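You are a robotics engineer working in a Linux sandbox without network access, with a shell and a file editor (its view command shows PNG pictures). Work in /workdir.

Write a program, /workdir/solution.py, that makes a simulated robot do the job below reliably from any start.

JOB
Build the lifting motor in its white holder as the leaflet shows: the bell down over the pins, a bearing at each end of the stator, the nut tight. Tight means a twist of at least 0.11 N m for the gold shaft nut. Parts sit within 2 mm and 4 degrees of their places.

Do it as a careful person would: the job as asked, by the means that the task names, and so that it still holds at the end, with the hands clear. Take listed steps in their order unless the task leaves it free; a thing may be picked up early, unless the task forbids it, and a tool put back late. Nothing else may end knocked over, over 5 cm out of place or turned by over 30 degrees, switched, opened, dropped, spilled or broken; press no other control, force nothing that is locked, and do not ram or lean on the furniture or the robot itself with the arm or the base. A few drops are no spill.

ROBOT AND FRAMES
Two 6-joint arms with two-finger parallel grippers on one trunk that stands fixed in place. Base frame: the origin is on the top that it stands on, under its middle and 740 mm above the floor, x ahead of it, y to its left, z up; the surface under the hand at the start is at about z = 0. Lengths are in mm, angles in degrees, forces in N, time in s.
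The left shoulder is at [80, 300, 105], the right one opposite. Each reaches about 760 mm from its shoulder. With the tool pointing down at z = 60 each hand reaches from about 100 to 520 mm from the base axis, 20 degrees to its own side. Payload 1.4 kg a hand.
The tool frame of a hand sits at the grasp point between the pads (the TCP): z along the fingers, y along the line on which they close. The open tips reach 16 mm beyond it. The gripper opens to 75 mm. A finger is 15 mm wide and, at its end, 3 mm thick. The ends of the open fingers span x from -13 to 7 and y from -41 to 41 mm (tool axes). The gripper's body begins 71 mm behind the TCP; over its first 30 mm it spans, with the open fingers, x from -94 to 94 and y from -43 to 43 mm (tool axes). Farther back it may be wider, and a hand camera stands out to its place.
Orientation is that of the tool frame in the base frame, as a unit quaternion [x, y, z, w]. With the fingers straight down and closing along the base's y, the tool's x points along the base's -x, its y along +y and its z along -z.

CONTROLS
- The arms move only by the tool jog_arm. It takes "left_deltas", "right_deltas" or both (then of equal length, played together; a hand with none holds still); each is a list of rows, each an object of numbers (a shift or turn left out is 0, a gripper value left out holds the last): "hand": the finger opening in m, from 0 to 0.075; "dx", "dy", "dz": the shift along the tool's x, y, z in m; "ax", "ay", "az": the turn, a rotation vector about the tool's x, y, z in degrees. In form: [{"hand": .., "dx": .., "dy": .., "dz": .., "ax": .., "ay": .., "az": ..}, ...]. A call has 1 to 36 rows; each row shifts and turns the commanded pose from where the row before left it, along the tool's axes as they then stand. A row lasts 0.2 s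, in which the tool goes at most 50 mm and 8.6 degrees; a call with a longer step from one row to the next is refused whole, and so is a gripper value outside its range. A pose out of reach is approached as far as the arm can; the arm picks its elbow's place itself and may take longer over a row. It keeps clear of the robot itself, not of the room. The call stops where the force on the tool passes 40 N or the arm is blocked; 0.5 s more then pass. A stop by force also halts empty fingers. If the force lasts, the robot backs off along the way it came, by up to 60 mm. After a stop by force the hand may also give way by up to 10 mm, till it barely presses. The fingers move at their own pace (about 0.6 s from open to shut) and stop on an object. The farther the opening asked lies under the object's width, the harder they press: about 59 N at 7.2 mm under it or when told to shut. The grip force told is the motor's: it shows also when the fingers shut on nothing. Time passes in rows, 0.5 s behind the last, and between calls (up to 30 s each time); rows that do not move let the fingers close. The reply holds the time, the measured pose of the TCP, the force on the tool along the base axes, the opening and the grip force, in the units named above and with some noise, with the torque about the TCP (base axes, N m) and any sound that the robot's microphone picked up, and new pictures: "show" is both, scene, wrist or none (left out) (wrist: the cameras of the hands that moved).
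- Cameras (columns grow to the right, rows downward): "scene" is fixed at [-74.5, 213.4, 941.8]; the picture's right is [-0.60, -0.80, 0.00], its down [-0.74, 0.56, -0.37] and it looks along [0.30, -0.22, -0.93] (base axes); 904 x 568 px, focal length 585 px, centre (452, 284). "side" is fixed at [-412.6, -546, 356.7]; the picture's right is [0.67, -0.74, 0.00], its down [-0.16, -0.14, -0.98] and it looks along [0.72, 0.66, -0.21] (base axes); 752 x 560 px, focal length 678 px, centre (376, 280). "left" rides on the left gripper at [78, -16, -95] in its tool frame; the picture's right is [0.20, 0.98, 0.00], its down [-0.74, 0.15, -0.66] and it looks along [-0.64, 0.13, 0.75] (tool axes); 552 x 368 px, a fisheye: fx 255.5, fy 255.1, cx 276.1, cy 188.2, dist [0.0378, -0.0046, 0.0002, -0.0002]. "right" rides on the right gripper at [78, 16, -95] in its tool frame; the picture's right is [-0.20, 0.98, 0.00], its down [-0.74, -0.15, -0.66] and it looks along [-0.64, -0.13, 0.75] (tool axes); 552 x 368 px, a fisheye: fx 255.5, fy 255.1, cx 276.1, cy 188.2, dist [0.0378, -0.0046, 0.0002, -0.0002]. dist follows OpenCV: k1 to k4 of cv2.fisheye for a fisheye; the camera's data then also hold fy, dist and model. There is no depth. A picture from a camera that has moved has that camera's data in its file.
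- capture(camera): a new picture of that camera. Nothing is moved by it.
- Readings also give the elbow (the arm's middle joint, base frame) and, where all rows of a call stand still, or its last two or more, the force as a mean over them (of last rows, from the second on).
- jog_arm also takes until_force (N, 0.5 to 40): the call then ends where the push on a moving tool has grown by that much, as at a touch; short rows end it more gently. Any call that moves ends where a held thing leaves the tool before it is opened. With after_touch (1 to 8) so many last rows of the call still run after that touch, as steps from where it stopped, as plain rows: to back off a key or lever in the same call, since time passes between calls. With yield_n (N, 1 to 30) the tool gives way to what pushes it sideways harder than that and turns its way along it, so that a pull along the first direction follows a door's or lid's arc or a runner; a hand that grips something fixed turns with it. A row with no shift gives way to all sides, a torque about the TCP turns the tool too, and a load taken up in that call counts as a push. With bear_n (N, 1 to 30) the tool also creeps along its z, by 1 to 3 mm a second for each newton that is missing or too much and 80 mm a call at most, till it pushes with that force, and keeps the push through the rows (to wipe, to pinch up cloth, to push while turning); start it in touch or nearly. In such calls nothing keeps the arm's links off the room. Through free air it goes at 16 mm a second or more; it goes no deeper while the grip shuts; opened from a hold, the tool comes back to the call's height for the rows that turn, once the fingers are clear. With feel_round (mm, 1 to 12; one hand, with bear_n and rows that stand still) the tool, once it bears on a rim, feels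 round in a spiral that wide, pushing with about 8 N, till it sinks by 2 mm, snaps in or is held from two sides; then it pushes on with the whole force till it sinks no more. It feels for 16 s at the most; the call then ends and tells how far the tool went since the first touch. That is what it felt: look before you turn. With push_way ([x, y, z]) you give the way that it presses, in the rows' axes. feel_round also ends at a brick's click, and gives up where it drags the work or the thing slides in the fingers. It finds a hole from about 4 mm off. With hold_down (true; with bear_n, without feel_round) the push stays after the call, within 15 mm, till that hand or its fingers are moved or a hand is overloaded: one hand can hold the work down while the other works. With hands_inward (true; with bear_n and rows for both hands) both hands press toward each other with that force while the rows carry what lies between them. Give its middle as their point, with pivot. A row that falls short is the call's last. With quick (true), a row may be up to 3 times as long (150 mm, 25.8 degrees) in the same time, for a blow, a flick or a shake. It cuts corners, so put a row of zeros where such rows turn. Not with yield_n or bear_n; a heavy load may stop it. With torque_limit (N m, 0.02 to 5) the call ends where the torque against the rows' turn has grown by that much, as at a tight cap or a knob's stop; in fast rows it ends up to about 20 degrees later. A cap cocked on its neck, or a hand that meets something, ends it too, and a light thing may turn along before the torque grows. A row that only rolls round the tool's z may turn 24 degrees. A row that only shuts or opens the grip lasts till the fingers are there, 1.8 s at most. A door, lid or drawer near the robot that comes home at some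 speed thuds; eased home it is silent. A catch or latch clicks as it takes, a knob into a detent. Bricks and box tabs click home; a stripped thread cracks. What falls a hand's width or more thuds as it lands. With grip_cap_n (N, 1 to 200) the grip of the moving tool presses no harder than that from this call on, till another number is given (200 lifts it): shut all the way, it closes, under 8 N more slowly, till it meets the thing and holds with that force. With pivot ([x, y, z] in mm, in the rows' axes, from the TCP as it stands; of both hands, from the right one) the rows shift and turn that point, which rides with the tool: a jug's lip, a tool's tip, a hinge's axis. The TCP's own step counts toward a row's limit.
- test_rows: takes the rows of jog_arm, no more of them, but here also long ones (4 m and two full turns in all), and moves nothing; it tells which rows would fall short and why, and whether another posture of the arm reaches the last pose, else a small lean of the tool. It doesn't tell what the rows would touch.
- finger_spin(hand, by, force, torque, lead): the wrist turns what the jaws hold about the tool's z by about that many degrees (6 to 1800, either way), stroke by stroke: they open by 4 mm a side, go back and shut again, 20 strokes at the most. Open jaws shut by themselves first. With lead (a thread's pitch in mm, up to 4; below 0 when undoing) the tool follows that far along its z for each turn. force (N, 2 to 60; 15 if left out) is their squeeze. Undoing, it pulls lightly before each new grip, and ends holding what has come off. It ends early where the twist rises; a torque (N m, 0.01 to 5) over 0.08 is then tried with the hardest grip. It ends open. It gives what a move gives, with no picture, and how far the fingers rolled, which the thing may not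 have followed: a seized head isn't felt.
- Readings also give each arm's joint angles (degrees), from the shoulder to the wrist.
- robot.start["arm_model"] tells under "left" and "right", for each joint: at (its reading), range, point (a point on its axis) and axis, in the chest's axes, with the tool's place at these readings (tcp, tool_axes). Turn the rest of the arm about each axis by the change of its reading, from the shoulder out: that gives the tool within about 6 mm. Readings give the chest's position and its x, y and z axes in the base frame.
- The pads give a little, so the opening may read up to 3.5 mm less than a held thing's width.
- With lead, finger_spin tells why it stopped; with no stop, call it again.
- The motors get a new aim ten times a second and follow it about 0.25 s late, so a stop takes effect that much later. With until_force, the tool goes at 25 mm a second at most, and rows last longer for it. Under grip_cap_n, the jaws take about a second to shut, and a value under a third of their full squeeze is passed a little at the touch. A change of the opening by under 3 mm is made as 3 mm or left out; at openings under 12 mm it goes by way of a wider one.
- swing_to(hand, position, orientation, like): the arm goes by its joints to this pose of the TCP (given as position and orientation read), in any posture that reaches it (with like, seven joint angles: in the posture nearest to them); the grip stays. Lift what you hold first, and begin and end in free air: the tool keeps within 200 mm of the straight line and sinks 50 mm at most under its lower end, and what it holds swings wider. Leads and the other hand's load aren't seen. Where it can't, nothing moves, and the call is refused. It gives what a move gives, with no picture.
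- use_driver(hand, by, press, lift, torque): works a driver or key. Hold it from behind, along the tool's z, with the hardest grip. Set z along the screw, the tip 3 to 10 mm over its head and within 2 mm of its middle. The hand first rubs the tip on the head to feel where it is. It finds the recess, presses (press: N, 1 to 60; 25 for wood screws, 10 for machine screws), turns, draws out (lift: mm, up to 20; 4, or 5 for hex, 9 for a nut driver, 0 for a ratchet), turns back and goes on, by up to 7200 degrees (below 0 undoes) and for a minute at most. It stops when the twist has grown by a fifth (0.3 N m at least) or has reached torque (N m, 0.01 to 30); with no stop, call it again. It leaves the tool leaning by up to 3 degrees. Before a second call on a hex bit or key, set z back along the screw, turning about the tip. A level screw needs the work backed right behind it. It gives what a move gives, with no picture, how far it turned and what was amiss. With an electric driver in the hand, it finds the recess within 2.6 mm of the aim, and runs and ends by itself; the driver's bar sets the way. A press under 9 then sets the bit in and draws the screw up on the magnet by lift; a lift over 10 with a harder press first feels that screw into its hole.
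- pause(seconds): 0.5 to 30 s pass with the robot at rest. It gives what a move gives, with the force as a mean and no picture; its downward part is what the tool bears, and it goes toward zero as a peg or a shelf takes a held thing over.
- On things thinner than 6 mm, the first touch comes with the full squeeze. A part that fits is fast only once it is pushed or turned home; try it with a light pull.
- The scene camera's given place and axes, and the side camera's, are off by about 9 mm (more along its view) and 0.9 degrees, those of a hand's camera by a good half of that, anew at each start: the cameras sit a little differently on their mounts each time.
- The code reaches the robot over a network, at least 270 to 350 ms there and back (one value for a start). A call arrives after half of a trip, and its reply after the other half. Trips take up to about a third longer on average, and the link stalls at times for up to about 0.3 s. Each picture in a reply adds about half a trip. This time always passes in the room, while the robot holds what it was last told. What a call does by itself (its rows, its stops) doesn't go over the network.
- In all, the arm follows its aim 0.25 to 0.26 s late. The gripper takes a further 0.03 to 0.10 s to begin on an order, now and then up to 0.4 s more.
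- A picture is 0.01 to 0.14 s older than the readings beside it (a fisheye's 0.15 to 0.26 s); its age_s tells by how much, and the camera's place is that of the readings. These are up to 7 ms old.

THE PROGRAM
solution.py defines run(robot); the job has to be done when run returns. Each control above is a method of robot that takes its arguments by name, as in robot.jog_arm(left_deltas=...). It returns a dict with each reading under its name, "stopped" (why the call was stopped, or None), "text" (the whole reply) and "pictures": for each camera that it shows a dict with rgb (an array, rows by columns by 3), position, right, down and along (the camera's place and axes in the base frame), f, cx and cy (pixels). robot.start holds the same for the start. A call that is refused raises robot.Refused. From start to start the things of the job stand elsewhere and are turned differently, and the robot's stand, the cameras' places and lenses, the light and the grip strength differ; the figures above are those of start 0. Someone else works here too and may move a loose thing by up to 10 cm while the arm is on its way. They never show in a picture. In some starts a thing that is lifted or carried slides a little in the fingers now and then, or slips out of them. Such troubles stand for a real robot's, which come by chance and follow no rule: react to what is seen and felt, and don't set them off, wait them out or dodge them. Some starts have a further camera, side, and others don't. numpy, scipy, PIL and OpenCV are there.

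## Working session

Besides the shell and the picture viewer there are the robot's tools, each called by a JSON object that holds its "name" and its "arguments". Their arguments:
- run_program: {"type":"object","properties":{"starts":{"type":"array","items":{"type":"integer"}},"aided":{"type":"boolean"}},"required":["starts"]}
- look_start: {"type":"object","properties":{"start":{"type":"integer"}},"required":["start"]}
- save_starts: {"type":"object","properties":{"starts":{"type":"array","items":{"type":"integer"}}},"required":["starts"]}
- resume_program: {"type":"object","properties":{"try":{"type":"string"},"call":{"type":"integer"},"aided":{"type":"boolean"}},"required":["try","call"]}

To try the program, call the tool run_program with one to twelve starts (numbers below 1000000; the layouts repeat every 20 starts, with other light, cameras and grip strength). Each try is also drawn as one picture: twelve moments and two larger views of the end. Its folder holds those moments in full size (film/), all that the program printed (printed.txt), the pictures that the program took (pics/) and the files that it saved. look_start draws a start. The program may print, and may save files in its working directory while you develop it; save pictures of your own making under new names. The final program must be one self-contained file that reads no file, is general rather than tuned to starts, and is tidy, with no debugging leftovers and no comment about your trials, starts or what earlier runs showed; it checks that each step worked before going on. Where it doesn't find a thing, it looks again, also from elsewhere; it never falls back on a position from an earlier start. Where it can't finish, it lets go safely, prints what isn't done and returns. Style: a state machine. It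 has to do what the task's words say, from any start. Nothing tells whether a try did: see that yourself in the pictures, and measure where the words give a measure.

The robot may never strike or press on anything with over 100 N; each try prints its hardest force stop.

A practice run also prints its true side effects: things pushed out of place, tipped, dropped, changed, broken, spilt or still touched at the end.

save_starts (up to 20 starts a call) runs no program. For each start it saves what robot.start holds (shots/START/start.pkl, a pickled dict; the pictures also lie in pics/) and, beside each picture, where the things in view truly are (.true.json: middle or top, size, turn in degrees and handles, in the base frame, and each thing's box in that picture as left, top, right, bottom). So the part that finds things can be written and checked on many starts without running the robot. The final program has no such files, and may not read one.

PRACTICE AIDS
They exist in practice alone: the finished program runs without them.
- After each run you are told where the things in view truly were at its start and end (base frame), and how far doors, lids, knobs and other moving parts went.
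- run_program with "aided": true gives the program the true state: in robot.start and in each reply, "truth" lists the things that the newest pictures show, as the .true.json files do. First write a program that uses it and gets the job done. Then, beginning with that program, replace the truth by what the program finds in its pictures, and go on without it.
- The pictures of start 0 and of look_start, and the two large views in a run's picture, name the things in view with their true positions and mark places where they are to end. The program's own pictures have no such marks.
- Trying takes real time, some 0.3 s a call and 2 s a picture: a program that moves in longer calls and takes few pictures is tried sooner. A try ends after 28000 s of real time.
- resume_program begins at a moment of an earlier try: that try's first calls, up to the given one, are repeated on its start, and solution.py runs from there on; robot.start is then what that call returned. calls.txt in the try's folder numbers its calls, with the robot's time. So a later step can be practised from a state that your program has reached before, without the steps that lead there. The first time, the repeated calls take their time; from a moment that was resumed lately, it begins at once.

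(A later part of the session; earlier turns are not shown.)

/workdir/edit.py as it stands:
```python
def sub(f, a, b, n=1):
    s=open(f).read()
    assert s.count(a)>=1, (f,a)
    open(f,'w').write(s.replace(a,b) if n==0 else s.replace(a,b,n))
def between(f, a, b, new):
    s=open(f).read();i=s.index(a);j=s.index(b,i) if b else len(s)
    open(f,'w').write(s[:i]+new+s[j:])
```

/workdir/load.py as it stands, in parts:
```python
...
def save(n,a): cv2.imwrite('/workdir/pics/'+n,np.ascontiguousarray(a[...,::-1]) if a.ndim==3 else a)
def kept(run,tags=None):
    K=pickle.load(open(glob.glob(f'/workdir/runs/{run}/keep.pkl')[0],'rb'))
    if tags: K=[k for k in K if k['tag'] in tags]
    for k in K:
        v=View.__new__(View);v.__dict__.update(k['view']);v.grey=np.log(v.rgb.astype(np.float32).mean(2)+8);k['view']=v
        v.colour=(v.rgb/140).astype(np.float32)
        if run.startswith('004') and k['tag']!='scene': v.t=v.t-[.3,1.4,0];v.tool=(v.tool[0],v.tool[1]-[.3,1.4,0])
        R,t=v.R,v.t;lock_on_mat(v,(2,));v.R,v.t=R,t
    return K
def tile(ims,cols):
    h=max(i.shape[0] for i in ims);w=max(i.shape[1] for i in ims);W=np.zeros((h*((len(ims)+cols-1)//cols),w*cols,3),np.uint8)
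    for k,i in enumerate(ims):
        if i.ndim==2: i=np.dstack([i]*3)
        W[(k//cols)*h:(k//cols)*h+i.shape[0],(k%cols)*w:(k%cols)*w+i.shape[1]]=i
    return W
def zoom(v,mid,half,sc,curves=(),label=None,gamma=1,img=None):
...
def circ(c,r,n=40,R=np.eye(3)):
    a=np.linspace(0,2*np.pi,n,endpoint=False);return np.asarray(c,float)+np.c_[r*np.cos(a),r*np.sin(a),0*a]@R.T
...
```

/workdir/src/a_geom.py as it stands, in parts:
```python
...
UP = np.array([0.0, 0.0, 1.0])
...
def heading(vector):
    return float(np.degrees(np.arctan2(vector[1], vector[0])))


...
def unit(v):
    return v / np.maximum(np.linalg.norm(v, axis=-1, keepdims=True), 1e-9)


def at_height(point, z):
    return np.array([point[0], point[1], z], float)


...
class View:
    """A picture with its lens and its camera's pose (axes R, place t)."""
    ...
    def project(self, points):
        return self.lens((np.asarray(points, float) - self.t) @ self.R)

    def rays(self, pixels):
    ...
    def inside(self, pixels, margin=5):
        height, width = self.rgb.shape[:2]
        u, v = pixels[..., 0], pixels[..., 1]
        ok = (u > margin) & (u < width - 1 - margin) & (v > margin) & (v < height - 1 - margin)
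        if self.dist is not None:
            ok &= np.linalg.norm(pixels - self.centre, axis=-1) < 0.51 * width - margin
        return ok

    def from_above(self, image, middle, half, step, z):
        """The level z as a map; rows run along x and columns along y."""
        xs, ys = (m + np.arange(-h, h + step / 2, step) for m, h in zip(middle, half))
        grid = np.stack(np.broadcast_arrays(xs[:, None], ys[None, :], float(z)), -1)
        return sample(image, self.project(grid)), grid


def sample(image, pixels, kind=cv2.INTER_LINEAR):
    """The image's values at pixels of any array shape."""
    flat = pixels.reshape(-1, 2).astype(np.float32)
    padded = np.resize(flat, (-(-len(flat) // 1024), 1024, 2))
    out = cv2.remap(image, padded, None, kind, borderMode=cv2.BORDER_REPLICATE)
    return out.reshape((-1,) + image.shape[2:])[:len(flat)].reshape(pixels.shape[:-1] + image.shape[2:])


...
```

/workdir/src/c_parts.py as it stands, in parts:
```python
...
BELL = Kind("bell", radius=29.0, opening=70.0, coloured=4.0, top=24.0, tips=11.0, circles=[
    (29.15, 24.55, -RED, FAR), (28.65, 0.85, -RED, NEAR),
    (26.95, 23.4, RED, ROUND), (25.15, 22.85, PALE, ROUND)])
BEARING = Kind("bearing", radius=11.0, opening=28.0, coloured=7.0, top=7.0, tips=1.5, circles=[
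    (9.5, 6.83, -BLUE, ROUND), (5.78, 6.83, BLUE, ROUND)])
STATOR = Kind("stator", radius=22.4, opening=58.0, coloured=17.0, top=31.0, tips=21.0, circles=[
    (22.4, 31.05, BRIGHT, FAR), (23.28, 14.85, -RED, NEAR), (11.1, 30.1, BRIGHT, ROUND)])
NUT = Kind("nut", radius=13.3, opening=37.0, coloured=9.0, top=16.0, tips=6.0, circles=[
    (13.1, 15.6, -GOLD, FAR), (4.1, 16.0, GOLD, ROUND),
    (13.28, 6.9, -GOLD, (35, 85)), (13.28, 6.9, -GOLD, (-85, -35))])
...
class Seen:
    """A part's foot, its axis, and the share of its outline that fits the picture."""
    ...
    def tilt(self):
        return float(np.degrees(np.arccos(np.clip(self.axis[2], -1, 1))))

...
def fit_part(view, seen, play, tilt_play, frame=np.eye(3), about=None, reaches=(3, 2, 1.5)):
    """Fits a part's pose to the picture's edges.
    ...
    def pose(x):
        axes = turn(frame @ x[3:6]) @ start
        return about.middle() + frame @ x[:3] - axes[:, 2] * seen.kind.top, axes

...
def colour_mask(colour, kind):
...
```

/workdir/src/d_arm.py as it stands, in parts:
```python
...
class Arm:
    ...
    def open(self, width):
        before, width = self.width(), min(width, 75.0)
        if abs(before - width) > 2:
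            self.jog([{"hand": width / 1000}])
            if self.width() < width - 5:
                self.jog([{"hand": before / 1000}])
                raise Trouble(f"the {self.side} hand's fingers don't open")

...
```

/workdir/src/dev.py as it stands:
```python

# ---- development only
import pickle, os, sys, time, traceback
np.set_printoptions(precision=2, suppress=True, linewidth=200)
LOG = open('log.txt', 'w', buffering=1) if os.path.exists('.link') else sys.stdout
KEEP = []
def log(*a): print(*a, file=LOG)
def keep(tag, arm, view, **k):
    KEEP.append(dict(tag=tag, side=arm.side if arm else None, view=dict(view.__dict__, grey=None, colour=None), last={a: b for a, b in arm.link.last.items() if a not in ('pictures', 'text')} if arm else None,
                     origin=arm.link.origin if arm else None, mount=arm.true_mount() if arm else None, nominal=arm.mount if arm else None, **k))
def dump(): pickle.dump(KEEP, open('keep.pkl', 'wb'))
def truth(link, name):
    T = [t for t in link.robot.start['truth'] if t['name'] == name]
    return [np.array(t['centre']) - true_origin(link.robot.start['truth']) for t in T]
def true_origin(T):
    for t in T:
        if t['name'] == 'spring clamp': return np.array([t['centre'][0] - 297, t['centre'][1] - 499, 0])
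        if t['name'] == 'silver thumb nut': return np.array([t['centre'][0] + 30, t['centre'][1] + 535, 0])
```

{"name": "run_program", "arguments": {"starts": [10,13,15,16,19]}}

```text
start 10: the program ran to its end; ended at 440 s after 212 calls; force stops 0; side effects: none; picture: runs/021_start10/film.png
truly, at the start (base frame, mm): red motor bell middle [104.0, 30.0, 24.0], turned -113.0 degrees; ball bearing middle [391.0, 213.0, 24.0], turned -102.0 degrees; wound stator middle [379.0, -267.0, 16.0], turned 155.0 degrees; ball bearing middle [370.0, 115.0, 24.0], turned -102.0 degrees; gold shaft nut middle [381.0, 164.0, 28.0], turned 78.0 degrees; green cell middle [334.0, -411.0, 41.0], turned 90.0 degrees; bearing peg board middle [381.0, 164.0, 13.0], turned -102.0 degrees; green cell middle [334.0, -457.0, 41.0], turned 90.0 degrees; leaflet middle [555.0, -154.0, 133.0], turned -93.0 degrees; wooden cell rack middle [334.0, -480.0, 15.0], turned -90.0 degrees; green cell middle [334.0, -503.0, 41.0], turned 90.0 degrees; green cell middle [334.0, -549.0, 41.0], turned 90.0 degrees; spring clamp middle [581.0, 489.0, 13.0], turned 125.0 degrees; silver thumb nut middle [254.0, -545.0, 8.0], turned 90.0 degrees; white pack shell middle [299.0, -680.0, 49.0], turned -90.0 degrees; leaflet middle [588.0, -680.0, 133.0], turned -90.0 degrees
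truly, at the end (base frame, mm): red motor bell middle [258.0, -85.0, 20.0], turned 105.0 degrees; ball bearing middle [391.0, 213.0, 24.0], turned -102.0 degrees; wound stator middle [379.0, -267.0, 16.0], turned 155.0 degrees; ball bearing middle [370.0, 115.0, 24.0], turned -102.0 degrees; gold shaft nut middle [381.0, 164.0, 28.0], turned 78.0 degrees; green cell middle [334.0, -411.0, 41.0], turned 90.0 degrees; green cell middle [334.0, -457.0, 41.0], turned 90.0 degrees; green cell middle [334.0, -503.0, 41.0], turned 90.0 degrees; wooden cell rack middle [334.0, -480.0, 15.0], turned -90.0 degrees; silver thumb nut middle [254.0, -545.0, 8.0], turned 90.0 degrees; green cell middle [334.0, -549.0, 41.0], turned 90.0 degrees; bearing peg board middle [381.0, 164.0, 13.0], turned -102.0 degrees; leaflet middle [555.0, -154.0, 133.0], turned -93.0 degrees; spring clamp middle [581.0, 489.0, 13.0], turned 125.0 degrees
carry: the left hand can't reach [ -14. -102.  135.]
find: no bell is to be seen
find: no bell is to be seen
find: no bell is to be seen
find: no bell is to be seen
find: no bell is to be seen
find: no bell is to be seen
find: no bell is to be seen
find: no bell is to be seen
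Not done: the bell over the pins; the lower bearing; the stator; the upper bearing; the nut, tight

start 13: the program ran to its end; ended at 242 s after 117 calls; force stops 0; side effects: none; picture: runs/021_start13/film.png
truly, at the start (base frame, mm): red motor bell middle [241.0, -9.0, 24.0], turned -116.0 degrees; ball bearing middle [269.0, 198.0, 24.0], turned -120.0 degrees; wound stator middle [345.0, -227.0, 16.0], turned -76.0 degrees; ball bearing middle [219.0, 111.0, 24.0], turned -120.0 degrees; gold shaft nut middle [244.0, 154.0, 28.0], turned 60.0 degrees; leaflet middle [564.0, -272.0, 133.0], turned -74.0 degrees; bearing peg board middle [244.0, 154.0, 13.0], turned -120.0 degrees; spring clamp middle [581.0, 389.0, 13.0], turned 125.0 degrees; green cell middle [334.0, -511.0, 41.0], turned 90.0 degrees; green cell middle [334.0, -557.0, 41.0], turned 90.0 degrees; wooden cell rack middle [334.0, -580.0, 15.0], turned -90.0 degrees; green cell middle [334.0, -603.0, 41.0], turned 90.0 degrees; green cell middle [334.0, -649.0, 41.0], turned 90.0 degrees; silver thumb nut middle [254.0, -645.0, 8.0], turned 90.0 degrees
truly, at the end (base frame, mm): red motor bell middle [312.0, -34.0, 20.0], turned 38.0 degrees; ball bearing middle [270.0, 196.0, 24.0], turned -119.0 degrees; wound stator middle [278.0, 53.0, 25.0], turned -34.0 degrees; ball bearing middle [222.0, 108.0, 24.0], turned -119.0 degrees; gold shaft nut middle [366.0, 50.0, 14.0], turned 52.0 degrees; green cell middle [334.0, -511.0, 41.0], turned 90.0 degrees; green cell middle [334.0, -557.0, 41.0], turned 90.0 degrees; bearing peg board middle [246.0, 152.0, 13.0], turned -119.0 degrees; wooden cell rack middle [334.0, -580.0, 15.0], turned -90.0 degrees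; green cell middle [334.0, -603.0, 41.0], turned 90.0 degrees; silver thumb nut middle [254.0, -645.0, 8.0], turned 90.0 degrees; green cell middle [334.0, -649.0, 41.0], turned 90.0 degrees; spring clamp middle [581.0, 389.0, 13.0], turned 125.0 degrees; white pack shell middle [299.0, -780.0, 49.0], turned -90.0 degrees; leaflet middle [564.0, -272.0, 133.0], turned -74.0 degrees
Not done: the nut, tight

start 15: the program ran to its end; ended at 421 s after 258 calls; force stops 0; side effects: none; picture: runs/021_start15/film.png
truly, at the start (base frame, mm): red motor bell middle [94.0, 69.0, 24.0], turned 40.0 degrees; ball bearing middle [311.0, 198.0, 24.0], turned -78.0 degrees; wound stator middle [238.0, -139.0, 16.0], turned -123.0 degrees; ball bearing middle [332.0, 100.0, 24.0], turned -78.0 degrees; gold shaft nut middle [321.0, 149.0, 28.0], turned 102.0 degrees; green cell middle [284.0, -361.0, 41.0], turned 90.0 degrees; green cell middle [284.0, -407.0, 41.0], turned 90.0 degrees; bearing peg board middle [321.0, 149.0, 13.0], turned -78.0 degrees; wooden cell rack middle [284.0, -430.0, 15.0], turned -90.0 degrees; green cell middle [284.0, -453.0, 41.0], turned 90.0 degrees; green cell middle [284.0, -499.0, 41.0], turned 90.0 degrees; spring clamp middle [531.0, 539.0, 13.0], turned 125.0 degrees; silver thumb nut middle [204.0, -495.0, 8.0], turned 90.0 degrees; leaflet middle [559.0, 3.0, 133.0], turned -88.0 degrees; leaflet middle [538.0, -630.0, 133.0], turned -90.0 degrees; white pack shell middle [249.0, -630.0, 49.0], turned -90.0 degrees
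truly, at the end (base frame, mm): red motor bell middle [210.0, -33.0, 20.0], turned 34.0 degrees; ball bearing middle [311.0, 198.0, 24.0], turned -78.0 degrees; wound stator middle [332.0, -26.0, 25.0], turned -12.0 degrees; ball bearing middle [332.0, 100.0, 24.0], turned -78.0 degrees; gold shaft nut middle [302.0, -99.0, 11.0], turned -19.0 degrees; green cell middle [284.0, -361.0, 41.0], turned 90.0 degrees; green cell middle [284.0, -407.0, 41.0], turned 90.0 degrees; green cell middle [284.0, -453.0, 41.0], turned 90.0 degrees; wooden cell rack middle [284.0, -430.0, 15.0], turned -90.0 degrees; green cell middle [284.0, -499.0, 41.0], turned 90.0 degrees; silver thumb nut middle [204.0, -495.0, 8.0], turned 90.0 degrees; white pack shell middle [249.0, -630.0, 49.0], turned -90.0 degrees; bearing peg board middle [321.0, 149.0, 13.0], turned -78.0 degrees; spring clamp middle [531.0, 539.0, 13.0], turned 125.0 degrees; leaflet middle [538.0, -630.0, 133.0], turned -90.0 degrees
carry: the left hand can't reach [  62. -128.  135.]
grip: the nut is no longer between the fingers
grip: the nut is no longer between the fingers
grip: the nut is no longer between the fingers
Not done: the nut, tight

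start 16: the program ran to its end; ended at 274 s after 136 calls; force stops 0; side effects: none; picture: runs/021_start16/film.png
truly, at the start (base frame, mm): red motor bell middle [116.0, -3.0, 24.0], turned -12.0 degrees; ball bearing middle [389.0, 192.0, 24.0], turned -87.0 degrees; wound stator middle [78.0, -85.0, 16.0], turned -170.0 degrees; ball bearing middle [395.0, 92.0, 24.0], turned -87.0 degrees; gold shaft nut middle [392.0, 142.0, 28.0], turned 93.0 degrees; green cell middle [284.0, -411.0, 41.0], turned 90.0 degrees; bearing peg board middle [392.0, 142.0, 13.0], turned -87.0 degrees; green cell middle [284.0, -457.0, 41.0], turned 90.0 degrees; leaflet middle [565.0, -128.0, 133.0], turned -86.0 degrees; wooden cell rack middle [284.0, -480.0, 15.0], turned -90.0 degrees; green cell middle [284.0, -503.0, 41.0], turned 90.0 degrees; spring clamp middle [531.0, 489.0, 13.0], turned 125.0 degrees; green cell middle [284.0, -549.0, 41.0], turned 90.0 degrees; silver thumb nut middle [204.0, -545.0, 8.0], turned 90.0 degrees; leaflet middle [538.0, -680.0, 133.0], turned -90.0 degrees; white pack shell middle [249.0, -680.0, 49.0], turned -90.0 degrees
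truly, at the end (base frame, mm): red motor bell middle [217.0, 82.0, 29.0], turned -22.0 degrees; ball bearing middle [389.0, 192.0, 24.0], turned -87.0 degrees; wound stator middle [340.0, 10.0, 25.0], turned 108.0 degrees; ball bearing middle [395.0, 92.0, 24.0], turned -87.0 degrees; gold shaft nut middle [225.0, -121.0, 14.0], turned 22.0 degrees; green cell middle [284.0, -411.0, 41.0], turned 90.0 degrees; green cell middle [284.0, -457.0, 41.0], turned 90.0 degrees; green cell middle [284.0, -503.0, 41.0], turned 90.0 degrees; wooden cell rack middle [284.0, -480.0, 15.0], turned -90.0 degrees; green cell middle [284.0, -549.0, 41.0], turned 90.0 degrees; silver thumb nut middle [204.0, -545.0, 8.0], turned 90.0 degrees; white pack shell middle [249.0, -680.0, 49.0], turned -90.0 degrees; bearing peg board middle [392.0, 142.0, 13.0], turned -87.0 degrees; spring clamp middle [531.0, 489.0, 13.0], turned 125.0 degrees; leaflet middle [565.0, -128.0, 133.0], turned -86.0 degrees; leaflet middle [538.0, -680.0, 133.0], turned -90.0 degrees
Not done: the nut, tight

start 19: the program ran to its end; ended at 398 s after 208 calls; force stops 0; side effects: none; picture: runs/021_start19/film.png
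truly, at the start (base frame, mm): red motor bell middle [222.0, 96.0, 24.0], turned 135.0 degrees; ball bearing middle [346.0, 260.0, 24.0], turned -105.0 degrees; wound stator middle [142.0, -184.0, 16.0], turned -125.0 degrees; ball bearing middle [320.0, 164.0, 24.0], turned -105.0 degrees; gold shaft nut middle [333.0, 212.0, 28.0], turned 75.0 degrees; bearing peg board middle [333.0, 212.0, 13.0], turned -105.0 degrees; green cell middle [334.0, -411.0, 41.0], turned 90.0 degrees; green cell middle [334.0, -457.0, 41.0], turned 90.0 degrees; wooden cell rack middle [334.0, -480.0, 15.0], turned -90.0 degrees; green cell middle [334.0, -503.0, 41.0], turned 90.0 degrees; green cell middle [334.0, -549.0, 41.0], turned 90.0 degrees; spring clamp middle [581.0, 489.0, 13.0], turned 125.0 degrees; silver thumb nut middle [254.0, -545.0, 8.0], turned 90.0 degrees; leaflet middle [550.0, 22.0, 133.0], turned -100.0 degrees; white pack shell middle [299.0, -680.0, 49.0], turned -90.0 degrees; leaflet middle [588.0, -680.0, 133.0], turned -90.0 degrees
truly, at the end (base frame, mm): red motor bell middle [264.0, -100.0, 29.0], turned -150.0 degrees; ball bearing middle [346.0, 260.0, 24.0], turned -105.0 degrees; wound stator middle [142.0, -184.0, 16.0], turned -125.0 degrees; ball bearing middle [320.0, 164.0, 24.0], turned -105.0 degrees; gold shaft nut middle [333.0, 212.0, 28.0], turned 75.0 degrees; green cell middle [334.0, -411.0, 41.0], turned 90.0 degrees; green cell middle [334.0, -457.0, 41.0], turned 90.0 degrees; green cell middle [334.0, -503.0, 41.0], turned 90.0 degrees; wooden cell rack middle [334.0, -480.0, 15.0], turned -90.0 degrees; silver thumb nut middle [254.0, -545.0, 8.0], turned 90.0 degrees; green cell middle [334.0, -549.0, 41.0], turned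 90.0 degrees; bearing peg board middle [333.0, 212.0, 13.0], turned -105.0 degrees; spring clamp middle [581.0, 489.0, 13.0], turned 125.0 degrees
carry: the left hand can't reach [ -14. -102.  135.]
find: no bell is to be seen
find: no bell is to be seen
find: no bell is to be seen
find: no bell is to be seen
find: no bell is to be seen
find: no bell is to be seen
find: no bell is to be seen
find: no bell is to be seen
Not done: the bell over the pins; the lower bearing; the stator; the upper bearing; the nut, tight
```

```bash
cd /workdir && grep -A1 'LAY\|newcomers' runs/021*/log.txt | grep -v lock | cut -c10-150 | paste -sd' ' | tr -s ' ' | fold -w 3000; cat > ly.py <<'E'
from load import *
ims=[]
for d in sorted(glob.glob('runs/021*')):
    for i,k in enumerate(kept(d[5:],['lying'])):
        v=k['view'];ims.append(zoom(v,v.project(k['place']+20*UP),70,1.6,label=f"{d[9:]} {i} {v.locked}"))
save('m.png',tile(ims,8))
E
python3 ly.py
```

```text
start10/log.txt:LAY bell [ -14. -102. 0.] -60.154965037583345 75 start10/log.txt-TROUBLE the left hand can't reach [ -14. -102. 135.] start13/log.txt:LAY bell [ 50. 102. 0.] 47.17424645517566 75 start13/log.txt: newcomers [[34. 78. 14.5]] [0.76] start13/log.txt:LAY stator [-10. 156. 0.] 58.29206232682326 75 start13/log.txt: newcomers [[ -8. 158. 11.2]] [0.48] start13/log.txt:LAY nut [ 72. 164. 0.] -37.99431417079053 75 start13/log.txt: newcomers [[ 84. 162. 6.65]] [0.53] start13/log.txt- 241.0 clear 117 start15/log.txt:LAY bell [ -14. -102. 0.] -64.6611091484821 75 start15/log.txt: newcomers [[-16. -78. 14.5]] [0.8] start15/log.txt:LAY stator [ 94. -74. 0.] 47.23729945139577 75 start15/log.txt: newcomers [[ 98. -70. 11.2] start15/log.txt- [ 104. -524. 11.2] start15/log.txt:LAY nut [ 62. -128. 0.] -57.03867937563344 75 start15/log.txt-TROUBLE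 the left hand can't reach [ 62. -128. 135.] start15/log.txt:LAY nut [ 82. -142. 0.] 40.90756858124032 75 start15/log.txt: newcomers [[ 70. -138. 6.65]] [0.81] start16/log.txt:LAY bell [-14. 102. 0.] 66.89148578541679 75 start16/log.txt: newcomers [[-10. 104. 14.5]] [0.61] start16/log.txt:LAY stator [98. 12. 0.] 46.82882285352382 75 start16/log.txt: newcomers [[102. 20. 11.2]] [0.58] start16/log.txt:LAY nut [ -12. -104. 0.] -68.53419870462618 75 start16/log.txt: newcomers [[ -6. -112. 6.65]] [0.55] start19/log.txt:LAY bell [ -14. -102. 0.] -59.93085813492793 75 start19/log.txt-TROUBLE the left hand can't reach [ -14. -102. 135.]
```

View /workdir/pics/m.png

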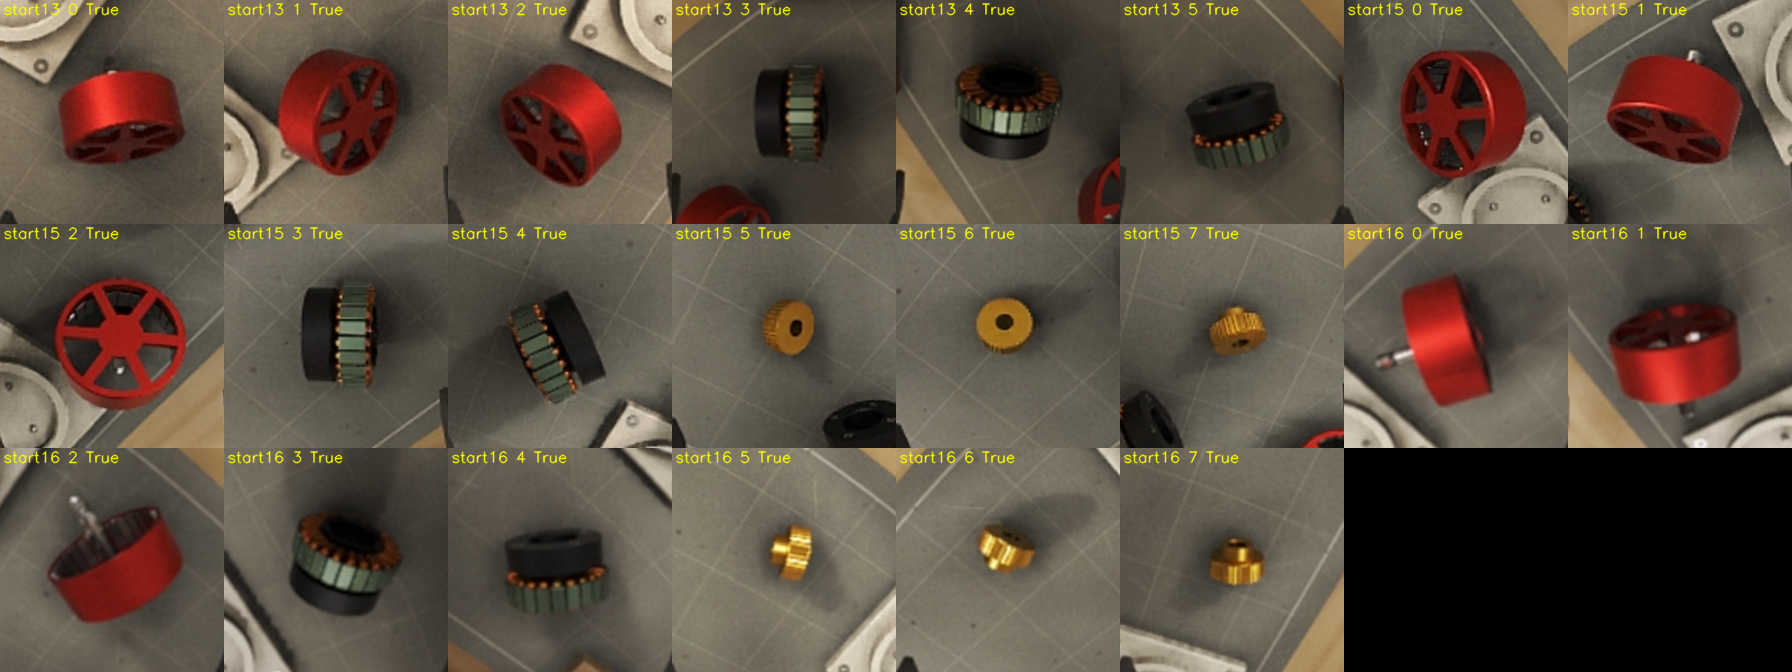

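```bash
cd /workdir && cat > ly.py <<'E'
from load import *
S=[]
for d in sorted(glob.glob('runs/021*')):
    K=kept(d[5:],['lying']);G={}
    for k in K: G.setdefault(k['kind'],[]).append(k)
    S+=[(d[9:],n,g[0]['place'],[k['view'] for k in g]) for n,g in G.items()]
# drops near the holder
for run,i,kind,pl in [('020_start0',8,'bell',(10,10)),('020_start1',8,'bell',(0,15)),('020_start10',8,'bell',(10,10)),('020_start2',10,'bell',(0,0)),('020_start6',9,'bell',(15,15)),('020_start7',64,'stator',(33,-29)),('020_start2',61,'stator',(0,0)),('020_start5',8,'bell',(0,0))]:
    K=pickle.load(open(f'runs/{run}/keep.pkl','rb'));idx=[j for j,k in enumerate(K) if k['tag'] in('drop','review','hover')];K=kept(run,['drop','review','hover']);j=idx.index(i)
    S.append((run[4:],kind,at_height(pl,0),[k['view'] for k in K[j:j+2]]))
pickle.dump([(a,b,c,[v.__dict__ for v in V]) for a,b,c,V in S],open('lying.pkl','wb'))
E
python3 ly.py; cat > ly2.py <<'E'
from load import *
def lying():
    out=[]
    for a,b,c,V in pickle.load(open('/workdir/lying.pkl','rb')):
        W=[]
        for d in V: v=View.__new__(View);v.__dict__.update(d);W.append(v)
        out.append((a,{k.name:k for k in (BELL,STATOR,NUT,BEARING)}[b],c,W))
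    return out
def hues(colour):
    r,g,b=np.moveaxis(colour,-1,0)
    return np.select([(r>1.7*g)&(r>0.25)&(g<1.4*b+.03),(r>1.4*b+.08)&(r>g),(b>1.3*r)&(b>1.2*g)&(b>.4),(g>1.08*r+.01)&(g>1.06*b+.01),r+g+b<1.5],[1,2,3,4,5],0)
if __name__=='__main__':
  P=np.array([[150,150,150],[255,0,0],[255,200,0],[0,0,255],[0,255,0],[0,0,0]],np.uint8);ims=[]
  for a,kind,pl,V in lying():
    for v in V[:2]:
        if kind is NUT and v is V[1] or (kind is BELL and v is V[1]): continue
        c=v.project(pl+20*UP);ims+=[zoom(v,c,70,1.25,label=a,img=np.clip(v.colour*120,0,255).astype(np.uint8)),zoom(v,c,70,1.25,img=P[hues(cv2.GaussianBlur(v.colour,(0,0),.7))])]
  save('m.png',tile(ims,10))
E
python3 ly2.py
```

```text
(no output)
```

View /workdir/pics/m.png

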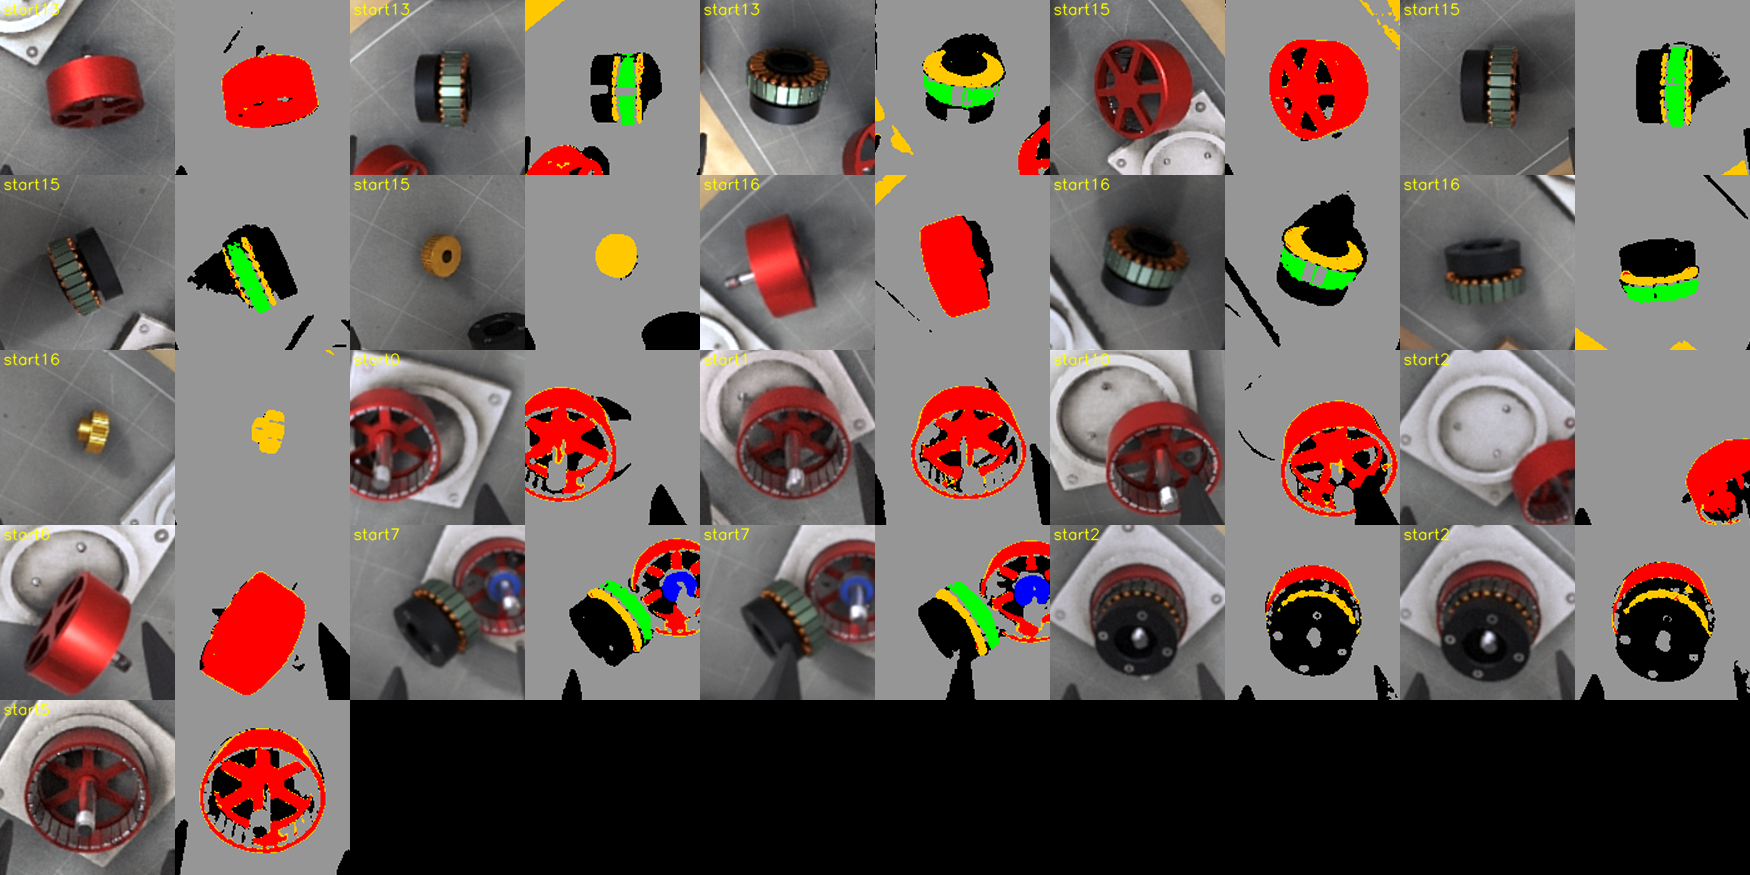

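```bash
cd /workdir && cat > src/c_stray.py <<'E'

# ---------------------------------------------------------------- parts that have fallen

# How well a surface goes with a pixel that is plain, red, gold, blue, green or black.
REDDISH, SPOKES, STEEL = (-1, 1, 0, -1, -1, -0.8), (-0.2, 0.6, 0, -1, -1, 0), (0.1, -0.4, 0, -1, -1, 0.15)
GOLDEN, WINDING, SEAL = (-1, -1, 1, -1, -1, -0.6), (-0.6, -0.3, 1.5, -1, 0, 0.1), (-0.5, -1, -1, 1.5, -1, -0.3)
TEETH, BLACK = (-0.4, -1, 0.2, -1, 1.5, 0.1), (-0.8, -1, -0.3, -1, -0.5, 0.5)
# A part's rings and tubes, each as (radii, heights, look).
SURFACES = {
    BELL: [(29, (0, 24.5), REDDISH), ((26.5, 29), 24.5, REDDISH), ((0, 9), 0, REDDISH), ((9, 25), 0, SPOKES),
           ((25, 29), 0, REDDISH), (25.2, (4, 24), STEEL), (4, (4, 48), STEEL)],
    STATOR: [(24.8, (3, 13), TEETH), (23, (0, 17), WINDING), ((14, 24), 15, WINDING), ((14, 24), 1, WINDING),
             (22.4, (20, 31), BLACK), ((0, 22.4), 31, BLACK), ((0, 22.4), 20, BLACK), ((0, 14), 0, BLACK)],
    NUT: [(13.3, (7, 16), GOLDEN), ((4, 13.3), 16, GOLDEN), ((4, 13.3), 7, GOLDEN), (7, (0, 7), GOLDEN)],
    BEARING: [(11, (0, 7), STEEL), ((5.8, 9.5), 7, SEAL), ((5.8, 9.5), 0, SEAL)]}


def newcomers(before, now, kind, middle, half):
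    """Places, best first, where a patch of a part's colour shows that an earlier view hasn't."""
    (old, _), (new, grid) = (view.from_above(view.colour, middle, half, 2, kind.radius / 2) for view in (before, now))
    changed = np.abs(np.log((new + 0.2) / (old + 0.2))).max(-1) > 0.3
    mask = changed & colour_mask(new, kind) & now.inside(now.project(grid))
    score = cv2.GaussianBlur(mask.astype(np.float32), (0, 0), kind.radius / 4)
    best = (score == cv2.dilate(score, np.ones((int(kind.radius),) * 2))) & (score > 0.15)
    log('   newcomers', grid[best], score[best])  #D
    return [at_height(place, 0) for place in grid[best][np.argsort(-score[best])]]


def hues(colour, kind):
    """The class of each colour: plain, red, gold, blue, green or black."""
    r, g, b = np.moveaxis(colour, -1, 0)
    gold = colour_mask(colour, NUT) if kind is NUT else (r > 1.4 * b + 0.08) & (r > g) & (g < 0.8)
    return np.select([(r > 1.7 * g) & (r > 0.25) & (g < 1.4 * b + 0.03), gold, colour_mask(colour, BEARING),
                      (g > 1.08 * r + 0.01) & (g > 1.06 * b + 0.01), r + g + b < 1.4], [1, 2, 3, 4, 5], 0)


def trace(kind, eye, rays, feet, axes):
    """For trial poses of a part, the surface that each ray meets first; -1 where it meets none."""
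    offset, axes = (eye - feet).astype(np.float32), axes.astype(np.float32)
    height, climb = (offset * axes).sum(1, keepdims=True), axes @ rays.T + 1e-6
    a, b = 1 - climb ** 2 + 1e-6, offset @ rays.T - height * climb
    nearest = -b / a
    miss = (offset ** 2).sum(1, keepdims=True) - height ** 2 + b * nearest    # squared, from the axis
    first, met = np.full(climb.shape, np.inf, np.float32), np.full(climb.shape, -1)
    for k, (radius, z, _) in enumerate(SURFACES[kind]):
        if np.isscalar(z):
            t = (z - height) / climb
            off = miss + a * (t - nearest) ** 2
            hits = [(t, (off > radius[0] ** 2) & (off < radius[1] ** 2))]
        else:
            half = np.sqrt(np.maximum(radius ** 2 - miss, 0) / a)
            hits = [(t, (half > 0) & (np.abs(height - sum(z) / 2 + t * climb) < (z[1] - z[0]) / 2))
                    for t in (nearest - half, nearest + half)]
        for t, hit in hits:
            hit &= t < first
            first[hit], met[hit] = t[hit], k
    return met


def fit_stray(views, kind, place, play, rng):
    """A part that lies any way up within play mm of a place, from the colours in several views."""
    looks = np.array([look for _, _, look in SURFACES[kind]] + [[0] * 6])

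    def scorer(middle, half, step):
        sights = []
        for view in views:
            scale = view.focal[0] / np.linalg.norm(middle - view.t)
            pixels = view.project(middle) + scale * np.mgrid[-half:half:step, -half:half:step].reshape(2, -1).T
            pixels = pixels[view.inside(pixels, 2)]
            colour = sample(cv2.GaussianBlur(view.colour, (0, 0), 0.7), pixels)
            sights.append((view.t, view.rays(pixels).astype(np.float32), hues(colour, kind)))

        def score(middles, axes):
            met = [(trace(kind, eye, rays, middles - axes * kind.top / 2, axes), hue) for eye, rays, hue in sights]
            return sum(looks[m, hue].sum(1) for m, hue in met), sum(looks.max(1)[m].sum(1) for m, _ in met)

        return score

    def climb(score, middles, axes, spread, keep):
        """Each pose gives way to the best of its near variants; the best poses are kept."""
        shifts, tips = rng.normal(size=(2, len(middles), 30, 3)) * np.minimum(np.arange(30), 1)[:, None]
        middles, axes = middles[:, None] + spread * kind.radius * shifts, unit(axes[:, None] + 1.5 * spread * tips)
        scores = np.array([score(*trials)[0] for trials in zip(middles, axes)])
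        order = np.argsort(-scores.max(1))[:keep]
        return middles[order, scores[order].argmax(1)], axes[order, scores[order].argmax(1)]

    score = scorer(at_height(place, 25), play + kind.radius + 20, kind.radius / 5)
    middles = at_height(place, 30) + rng.uniform(-1, 1, (120, 3)) * (play, play, 25)
    poses = middles, unit(rng.normal(size=(120, 3)))
    for spread, keep in ((0.3, 40), (0.2, 24), (0.15, 16), (0.1, 8)):
        poses = climb(score, *poses, spread, keep)
    score = scorer(poses[0][0], 1.7 * kind.radius, kind.radius / 13)
    poses = np.tile(poses[0], (2, 1)), np.vstack([poses[1], -poses[1]])
    for spread, keep in ((0.08, 16), (0.06, 10), (0.04, 6), (0.03, 4), (0.02, 2), (0.015, 1), (0.01, 1)):
        poses = climb(score, *poses, spread, keep)
    got, most = score(*poses)
    return Seen(kind, poses[0][0] - poses[1][0] * kind.top / 2, poses[1][0], float(got[0] / (most[0] + 1)))
E
python3 - <<'E'
from edit import *
between('/workdir/src/c_parts.py','def newcomers(','def spoke_angle','')
E
cat > ly3.py <<'E'
from ly2 import *
ims=[]
for a,kind,pl,V in lying():
    out=[]
    for seed in range(3):
        t=time.time();s=fit_stray(V,kind,pl,25,np.random.default_rng(seed));out.append(s)
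    print(a,kind.name,len(V),'%.1fs'%(time.time()-t),*[f"| {(s.foot+s.axis*kind.top/2).round(0)} t{s.tilt():.0f} h{heading(s.axis):.0f} q{s.quality:.2f}" for s in out])
    for v in V[:2]:
        R=s.axes();ims.append(zoom(v,v.project(s.foot+s.axis*kind.top/2),60,1.5,[v.project(circ(s.foot+s.axis*kind.top,kind.radius,30,R)),v.project(circ(s.foot,kind.radius,20,R)),v.project(s.foot+s.axis*np.arange(0,48,4)[:,None])],label=a))
save('m.png',tile(ims,10))
E
export OMP_NUM_THREADS=1 OPENBLAS_NUM_THREADS=1; python3 ly3.py
```

```text
start13 bell 3 0.9s | [33. 82. 27.] t135 h-132 q0.88 | [33. 82. 27.] t136 h-130 q0.87 | [33. 82. 27.] t135 h-132 q0.88
start13 stator 3 1.2s | [ -6. 163.  24.] t101 h-121 q0.52 | [ -6. 164.  23.] t101 h-121 q0.53 | [ -5. 163.  24.] t101 h-120 q0.52
start15 bell 3 0.9s | [-19. -79.  26.] t136 h130 q0.84 | [-19. -79.  27.] t136 h126 q0.84 | [-19. -79.  27.] t136 h126 q0.84
start15 stator 2 0.7s | [ 99. -66.  23.] t102 h-131 q0.63 | [ 99. -66.  22.] t102 h-131 q0.64 | [100. -65.  23.] t103 h-132 q0.65
start15 nut 3 1.1s | [  69. -138.    9.] t44 h149 q0.84 | [  69. -139.    9.] t45 h126 q0.90 | [  69. -138.   10.] t52 h146 q0.87
start16 bell 3 0.9s | [-13. 103.  28.] t90 h-111 q0.87 | [-13. 103.  29.] t91 h-113 q0.85 | [-13. 103.  29.] t90 h-113 q0.87
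start16 stator 2 0.8s | [106.  21.  23.] t104 h-132 q0.60 | [106.  20.  24.] t102 h-131 q0.59 | [106.  20.  23.] t101 h-132 q0.60
start16 nut 3 1.1s | [  -9. -111.   14.] t88 h111 q0.53 | [  -9. -111.   13.] t86 h110 q0.53 | [  -9. -111.   13.] t87 h112 q0.53
start0 bell 2 0.6s | [-18. -10. -10.] t172 h-117 q0.48 | [-18.   3.  30.] t3 h90 q0.46 | [-18.  -7.  -4.] t177 h-168 q0.44
start1 bell 2 0.7s | [ 2. 27. -6.] t170 h-24 q0.55 | [-2. 16. 27.] t3 h-104 q0.57 | [-2. 16. 28.] t3 h-127 q0.55
start10 bell 2 0.7s | [22. 20. 28.] t4 h158 q0.54 | [23. 19. 27.] t4 h168 q0.55 | [25. 20. 25.] t4 h168 q0.52
start2 bell 2 0.7s | [-3. 57. 21.] t157 h-94 q0.59 | [-2. 56. 11.] t133 h-78 q0.69 | [-2. 56. 12.] t139 h-97 q0.71
start6 bell 2 0.6s | [14.  4. 38.] t70 h77 q0.95 | [14.  5. 38.] t72 h77 q0.93 | [14.  5. 38.] t72 h79 q0.94
start7 stator 2 0.9s | [ 35. -28.  31.] t53 h-39 q0.59 | [ 36. -28.  28.] t53 h-40 q0.62 | [ 36. -28.  29.] t53 h-40 q0.60
start2 stator 2 0.9s | [-0. -1. 41.] t11 h-21 q0.53 | [-0. -0. 42.] t14 h-10 q0.51 | [ 2.  2. 37.] t8 h-42 q0.60
start5 bell 2 0.6s | [-0. -0. 24.] t3 h116 q0.45 | [ 5. -6. -5.] t150 h-47 q0.47 | [ 1. -1. 24.] t5 h126 q0.46/workdir/src/c_stray.py:51: RuntimeWarning: invalid value encountered in sqrt
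  half = np.sqrt(np.maximum(radius ** 2 - miss, 0) / a)
```

View /workdir/pics/m.png

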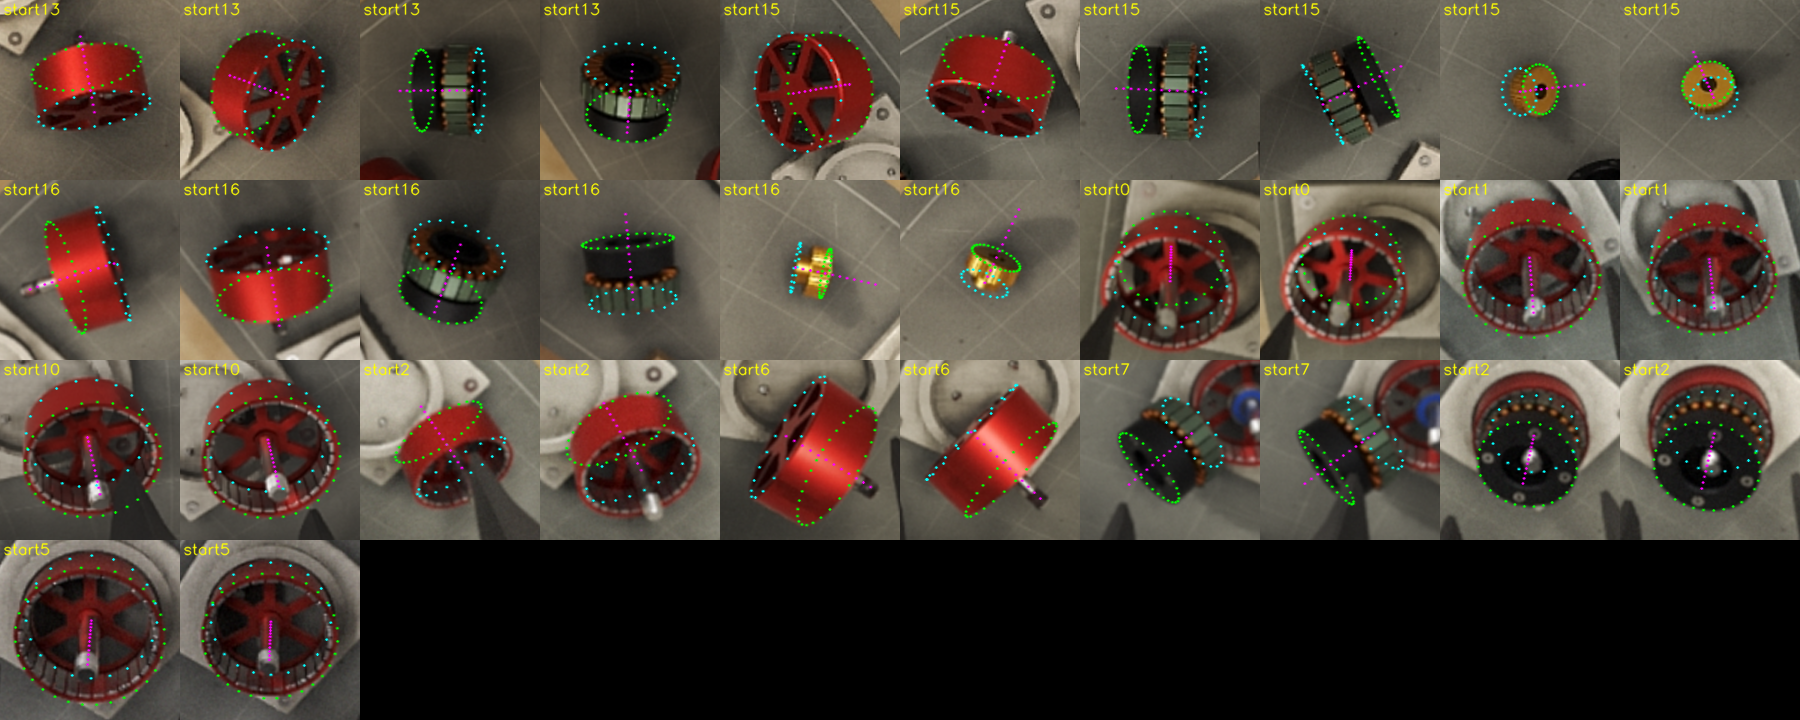

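```bash
cd /workdir && python3 - <<'E'
from edit import *
f='src/c_stray.py'
sub(f,"a, b = 1 - climb ** 2 + 1e-6,","a, b = 1.0001 - climb ** 2,")
sub(f,"def trace(",'''def lowest(kind, middles, axes):
    """Height of a part's lowest point, for each pose."""
    rims = np.array([(np.max(radius), height) for radius, z, _ in SURFACES[kind] for height in np.atleast_1d(z)])
    up = axes[..., 2:]
    return middles[..., 2] + ((rims[:, 1] - kind.top / 2) * up - rims[:, 0] * np.sqrt(1.0001 - up ** 2)).min(-1)


def trace(''')
sub(f,"        scores = np.array([score(*trials)[0]","        middles[..., 2] -= np.minimum(lowest(kind, middles, axes) + 2, 0)\n        scores = np.array([score(*trials)[0]")
sub(f,"(120, 3)","(200, 3)",0)
sub(f,"((0.3, 40), (0.2, 24), (0.15, 16), (0.1, 8))","((0.3, 70), (0.2, 40), (0.15, 24), (0.1, 16), (0.08, 12))")
sub(f,"((0.08, 16), (0.06, 10), (0.04, 6),","((0.08, 24), (0.06, 16), (0.05, 10), (0.04, 6),")
E
export OMP_NUM_THREADS=1 OPENBLAS_NUM_THREADS=1; python3 ly3.py | tail -9; cat > chk.py <<'E'
from load import *
import re
def one(d):
    out=[]
    ch=re.findall(r'CHECK \[(.*?)\] \[.*?\] (\S+) (\S+)',open(d+'/log.txt').read())
    for k,c in zip(kept(d.split('/')[-1],['check']),ch):
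        foot=np.array(c[0].split(),float);seat=round(foot[2]-float(c[2]),1);v=k['view']
        if seat<30: continue
        kind={40:BEARING,47.7:NUT}[seat]
        st=fit_part(v,Seen(STATOR,15*UP),(2,2,.05),.1)
        fs=[fit_part(v,Seen(kind,at_height(st.foot,z)),(.25,.25,3),3) for z in (seat-2,seat,seat+2,seat+4)];f=max(fs,key=lambda s:s.quality)
        out.append((kind.name,d[5:],float(c[2]),f.foot[2]-seat,f.quality,st.quality))
    return out
R=sum(map(one,[d for p in('016','017','018') for d in sorted(glob.glob(f'runs/{p}*')) if os.path.exists(d+'/keep.pkl')]),[])
for key in ('bearing','nut'):
    A=np.array([r[2:] for r in R if r[0]==key]);A=A[np.argsort(A[:,1])];print(key);print(A.T.round(2))
E
python3 chk.py
```

```text
start16 nut 3 1.9s | [  -9. -111.   13.] t87 h113 q0.55 | [  -9. -111.   13.] t89 h114 q0.56 | [  -9. -111.   13.] t88 h111 q0.54
start0 bell 2 1.0s | [-18.   2.  28.] t4 h105 q0.47 | [-17.   1.  27.] t4 h89 q0.47 | [-17.   2.  28.] t4 h99 q0.46
start1 bell 2 1.0s | [-2. 17. 27.] t4 h-128 q0.57 | [-2. 16. 28.] t3 h-111 q0.57 | [-2. 16. 27.] t3 h-118 q0.56
start10 bell 2 1.0s | [22. 20. 29.] t5 h170 q0.54 | [23. 20. 27.] t4 h177 q0.56 | [23. 20. 27.] t4 h168 q0.54
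start2 bell 2 1.0s | [-5. 50. 27.] t137 h-95 q0.56 | [-5. 51. 27.] t137 h-94 q0.56 | [-5. 51. 27.] t137 h-94 q0.57
start6 bell 2 1.0s | [13.  4. 39.] t72 h78 q0.93 | [14.  4. 38.] t72 h76 q0.93 | [13.  4. 39.] t71 h78 q0.92
start7 stator 2 1.3s | [ 36. -28.  28.] t52 h-39 q0.61 | [ 37. -28.  27.] t53 h-42 q0.63 | [ 37. -28.  26.] t51 h-40 q0.62
start2 stator 2 1.4s | [ 2.  1. 37.] t8 h-40 q0.61 | [ 1.  1. 38.] t11 h-35 q0.57 | [ 1.  1. 39.] t8 h-12 q0.57
start5 bell 2 1.0s | [-0.  0. 26.] t3 h96 q0.47 | [ 0. -0. 25.] t4 h116 q0.46 | [-0.  0. 27.] t3 h112 q0.43
bearing
[[ 0.4  -0.   -0.49 -1.56 -0.32 -0.28 -0.01 -0.07 -0.43  1.28 -0.36 -0.1  -0.94 -0.82 -1.38 -0.66  0.17 -0.37 -0.15 -0.59  1.73  2.77  2.21  4.27  4.39  3.89]
 [-1.22 -0.84 -0.74 -0.69 -0.67 -0.65 -0.53 -0.51 -0.48 -0.48 -0.39 -0.36 -0.15 -0.13 -0.11  0.03  0.04  0.17  0.47  0.55  3.27  3.39  3.64  3.92  4.27  4.41]
 [ 0.89  0.85  0.82  0.87  0.85  0.85  0.84  0.85  0.87  0.85  0.85  0.84  0.87  0.84  0.8   0.85  0.89  0.85  0.85  0.85  0.89  0.97  1.    1.    1.    0.98]
 [ 0.66  0.44  0.67  0.53  0.74  0.52  0.59  0.67  0.65  0.7   0.78  0.67  0.67  0.79  0.62  0.63  0.62  0.75  0.61  0.65  0.76  0.7   0.7   0.62  0.65  0.62]]
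nut
[[-0.   -0.04  0.39  0.32 -0.04 -0.3  -1.05 -0.79  0.14  0.35 -0.71 -0.56 -0.39 -0.28 -0.29 -0.05  0.14  0.03  0.79  0.78]
 [-0.93 -0.68 -0.63 -0.53 -0.43 -0.38 -0.25 -0.2  -0.19 -0.11  0.02  0.13  0.22  0.34  0.42  0.5   0.55  0.62  0.69  0.82]
 [ 0.73  0.64  0.55  0.73  0.57  0.54  0.61  0.75  0.7   0.71  0.64  0.62  0.61  0.62  0.57  0.68  0.7   0.66  0.71  0.59]
 [ 0.36  0.36  0.36  0.41  0.45  0.45  0.46  0.45  0.45  0.5   0.39  0.33  0.38  0.37  0.39  0.38  0.33  0.35  0.52  0.41]]
```

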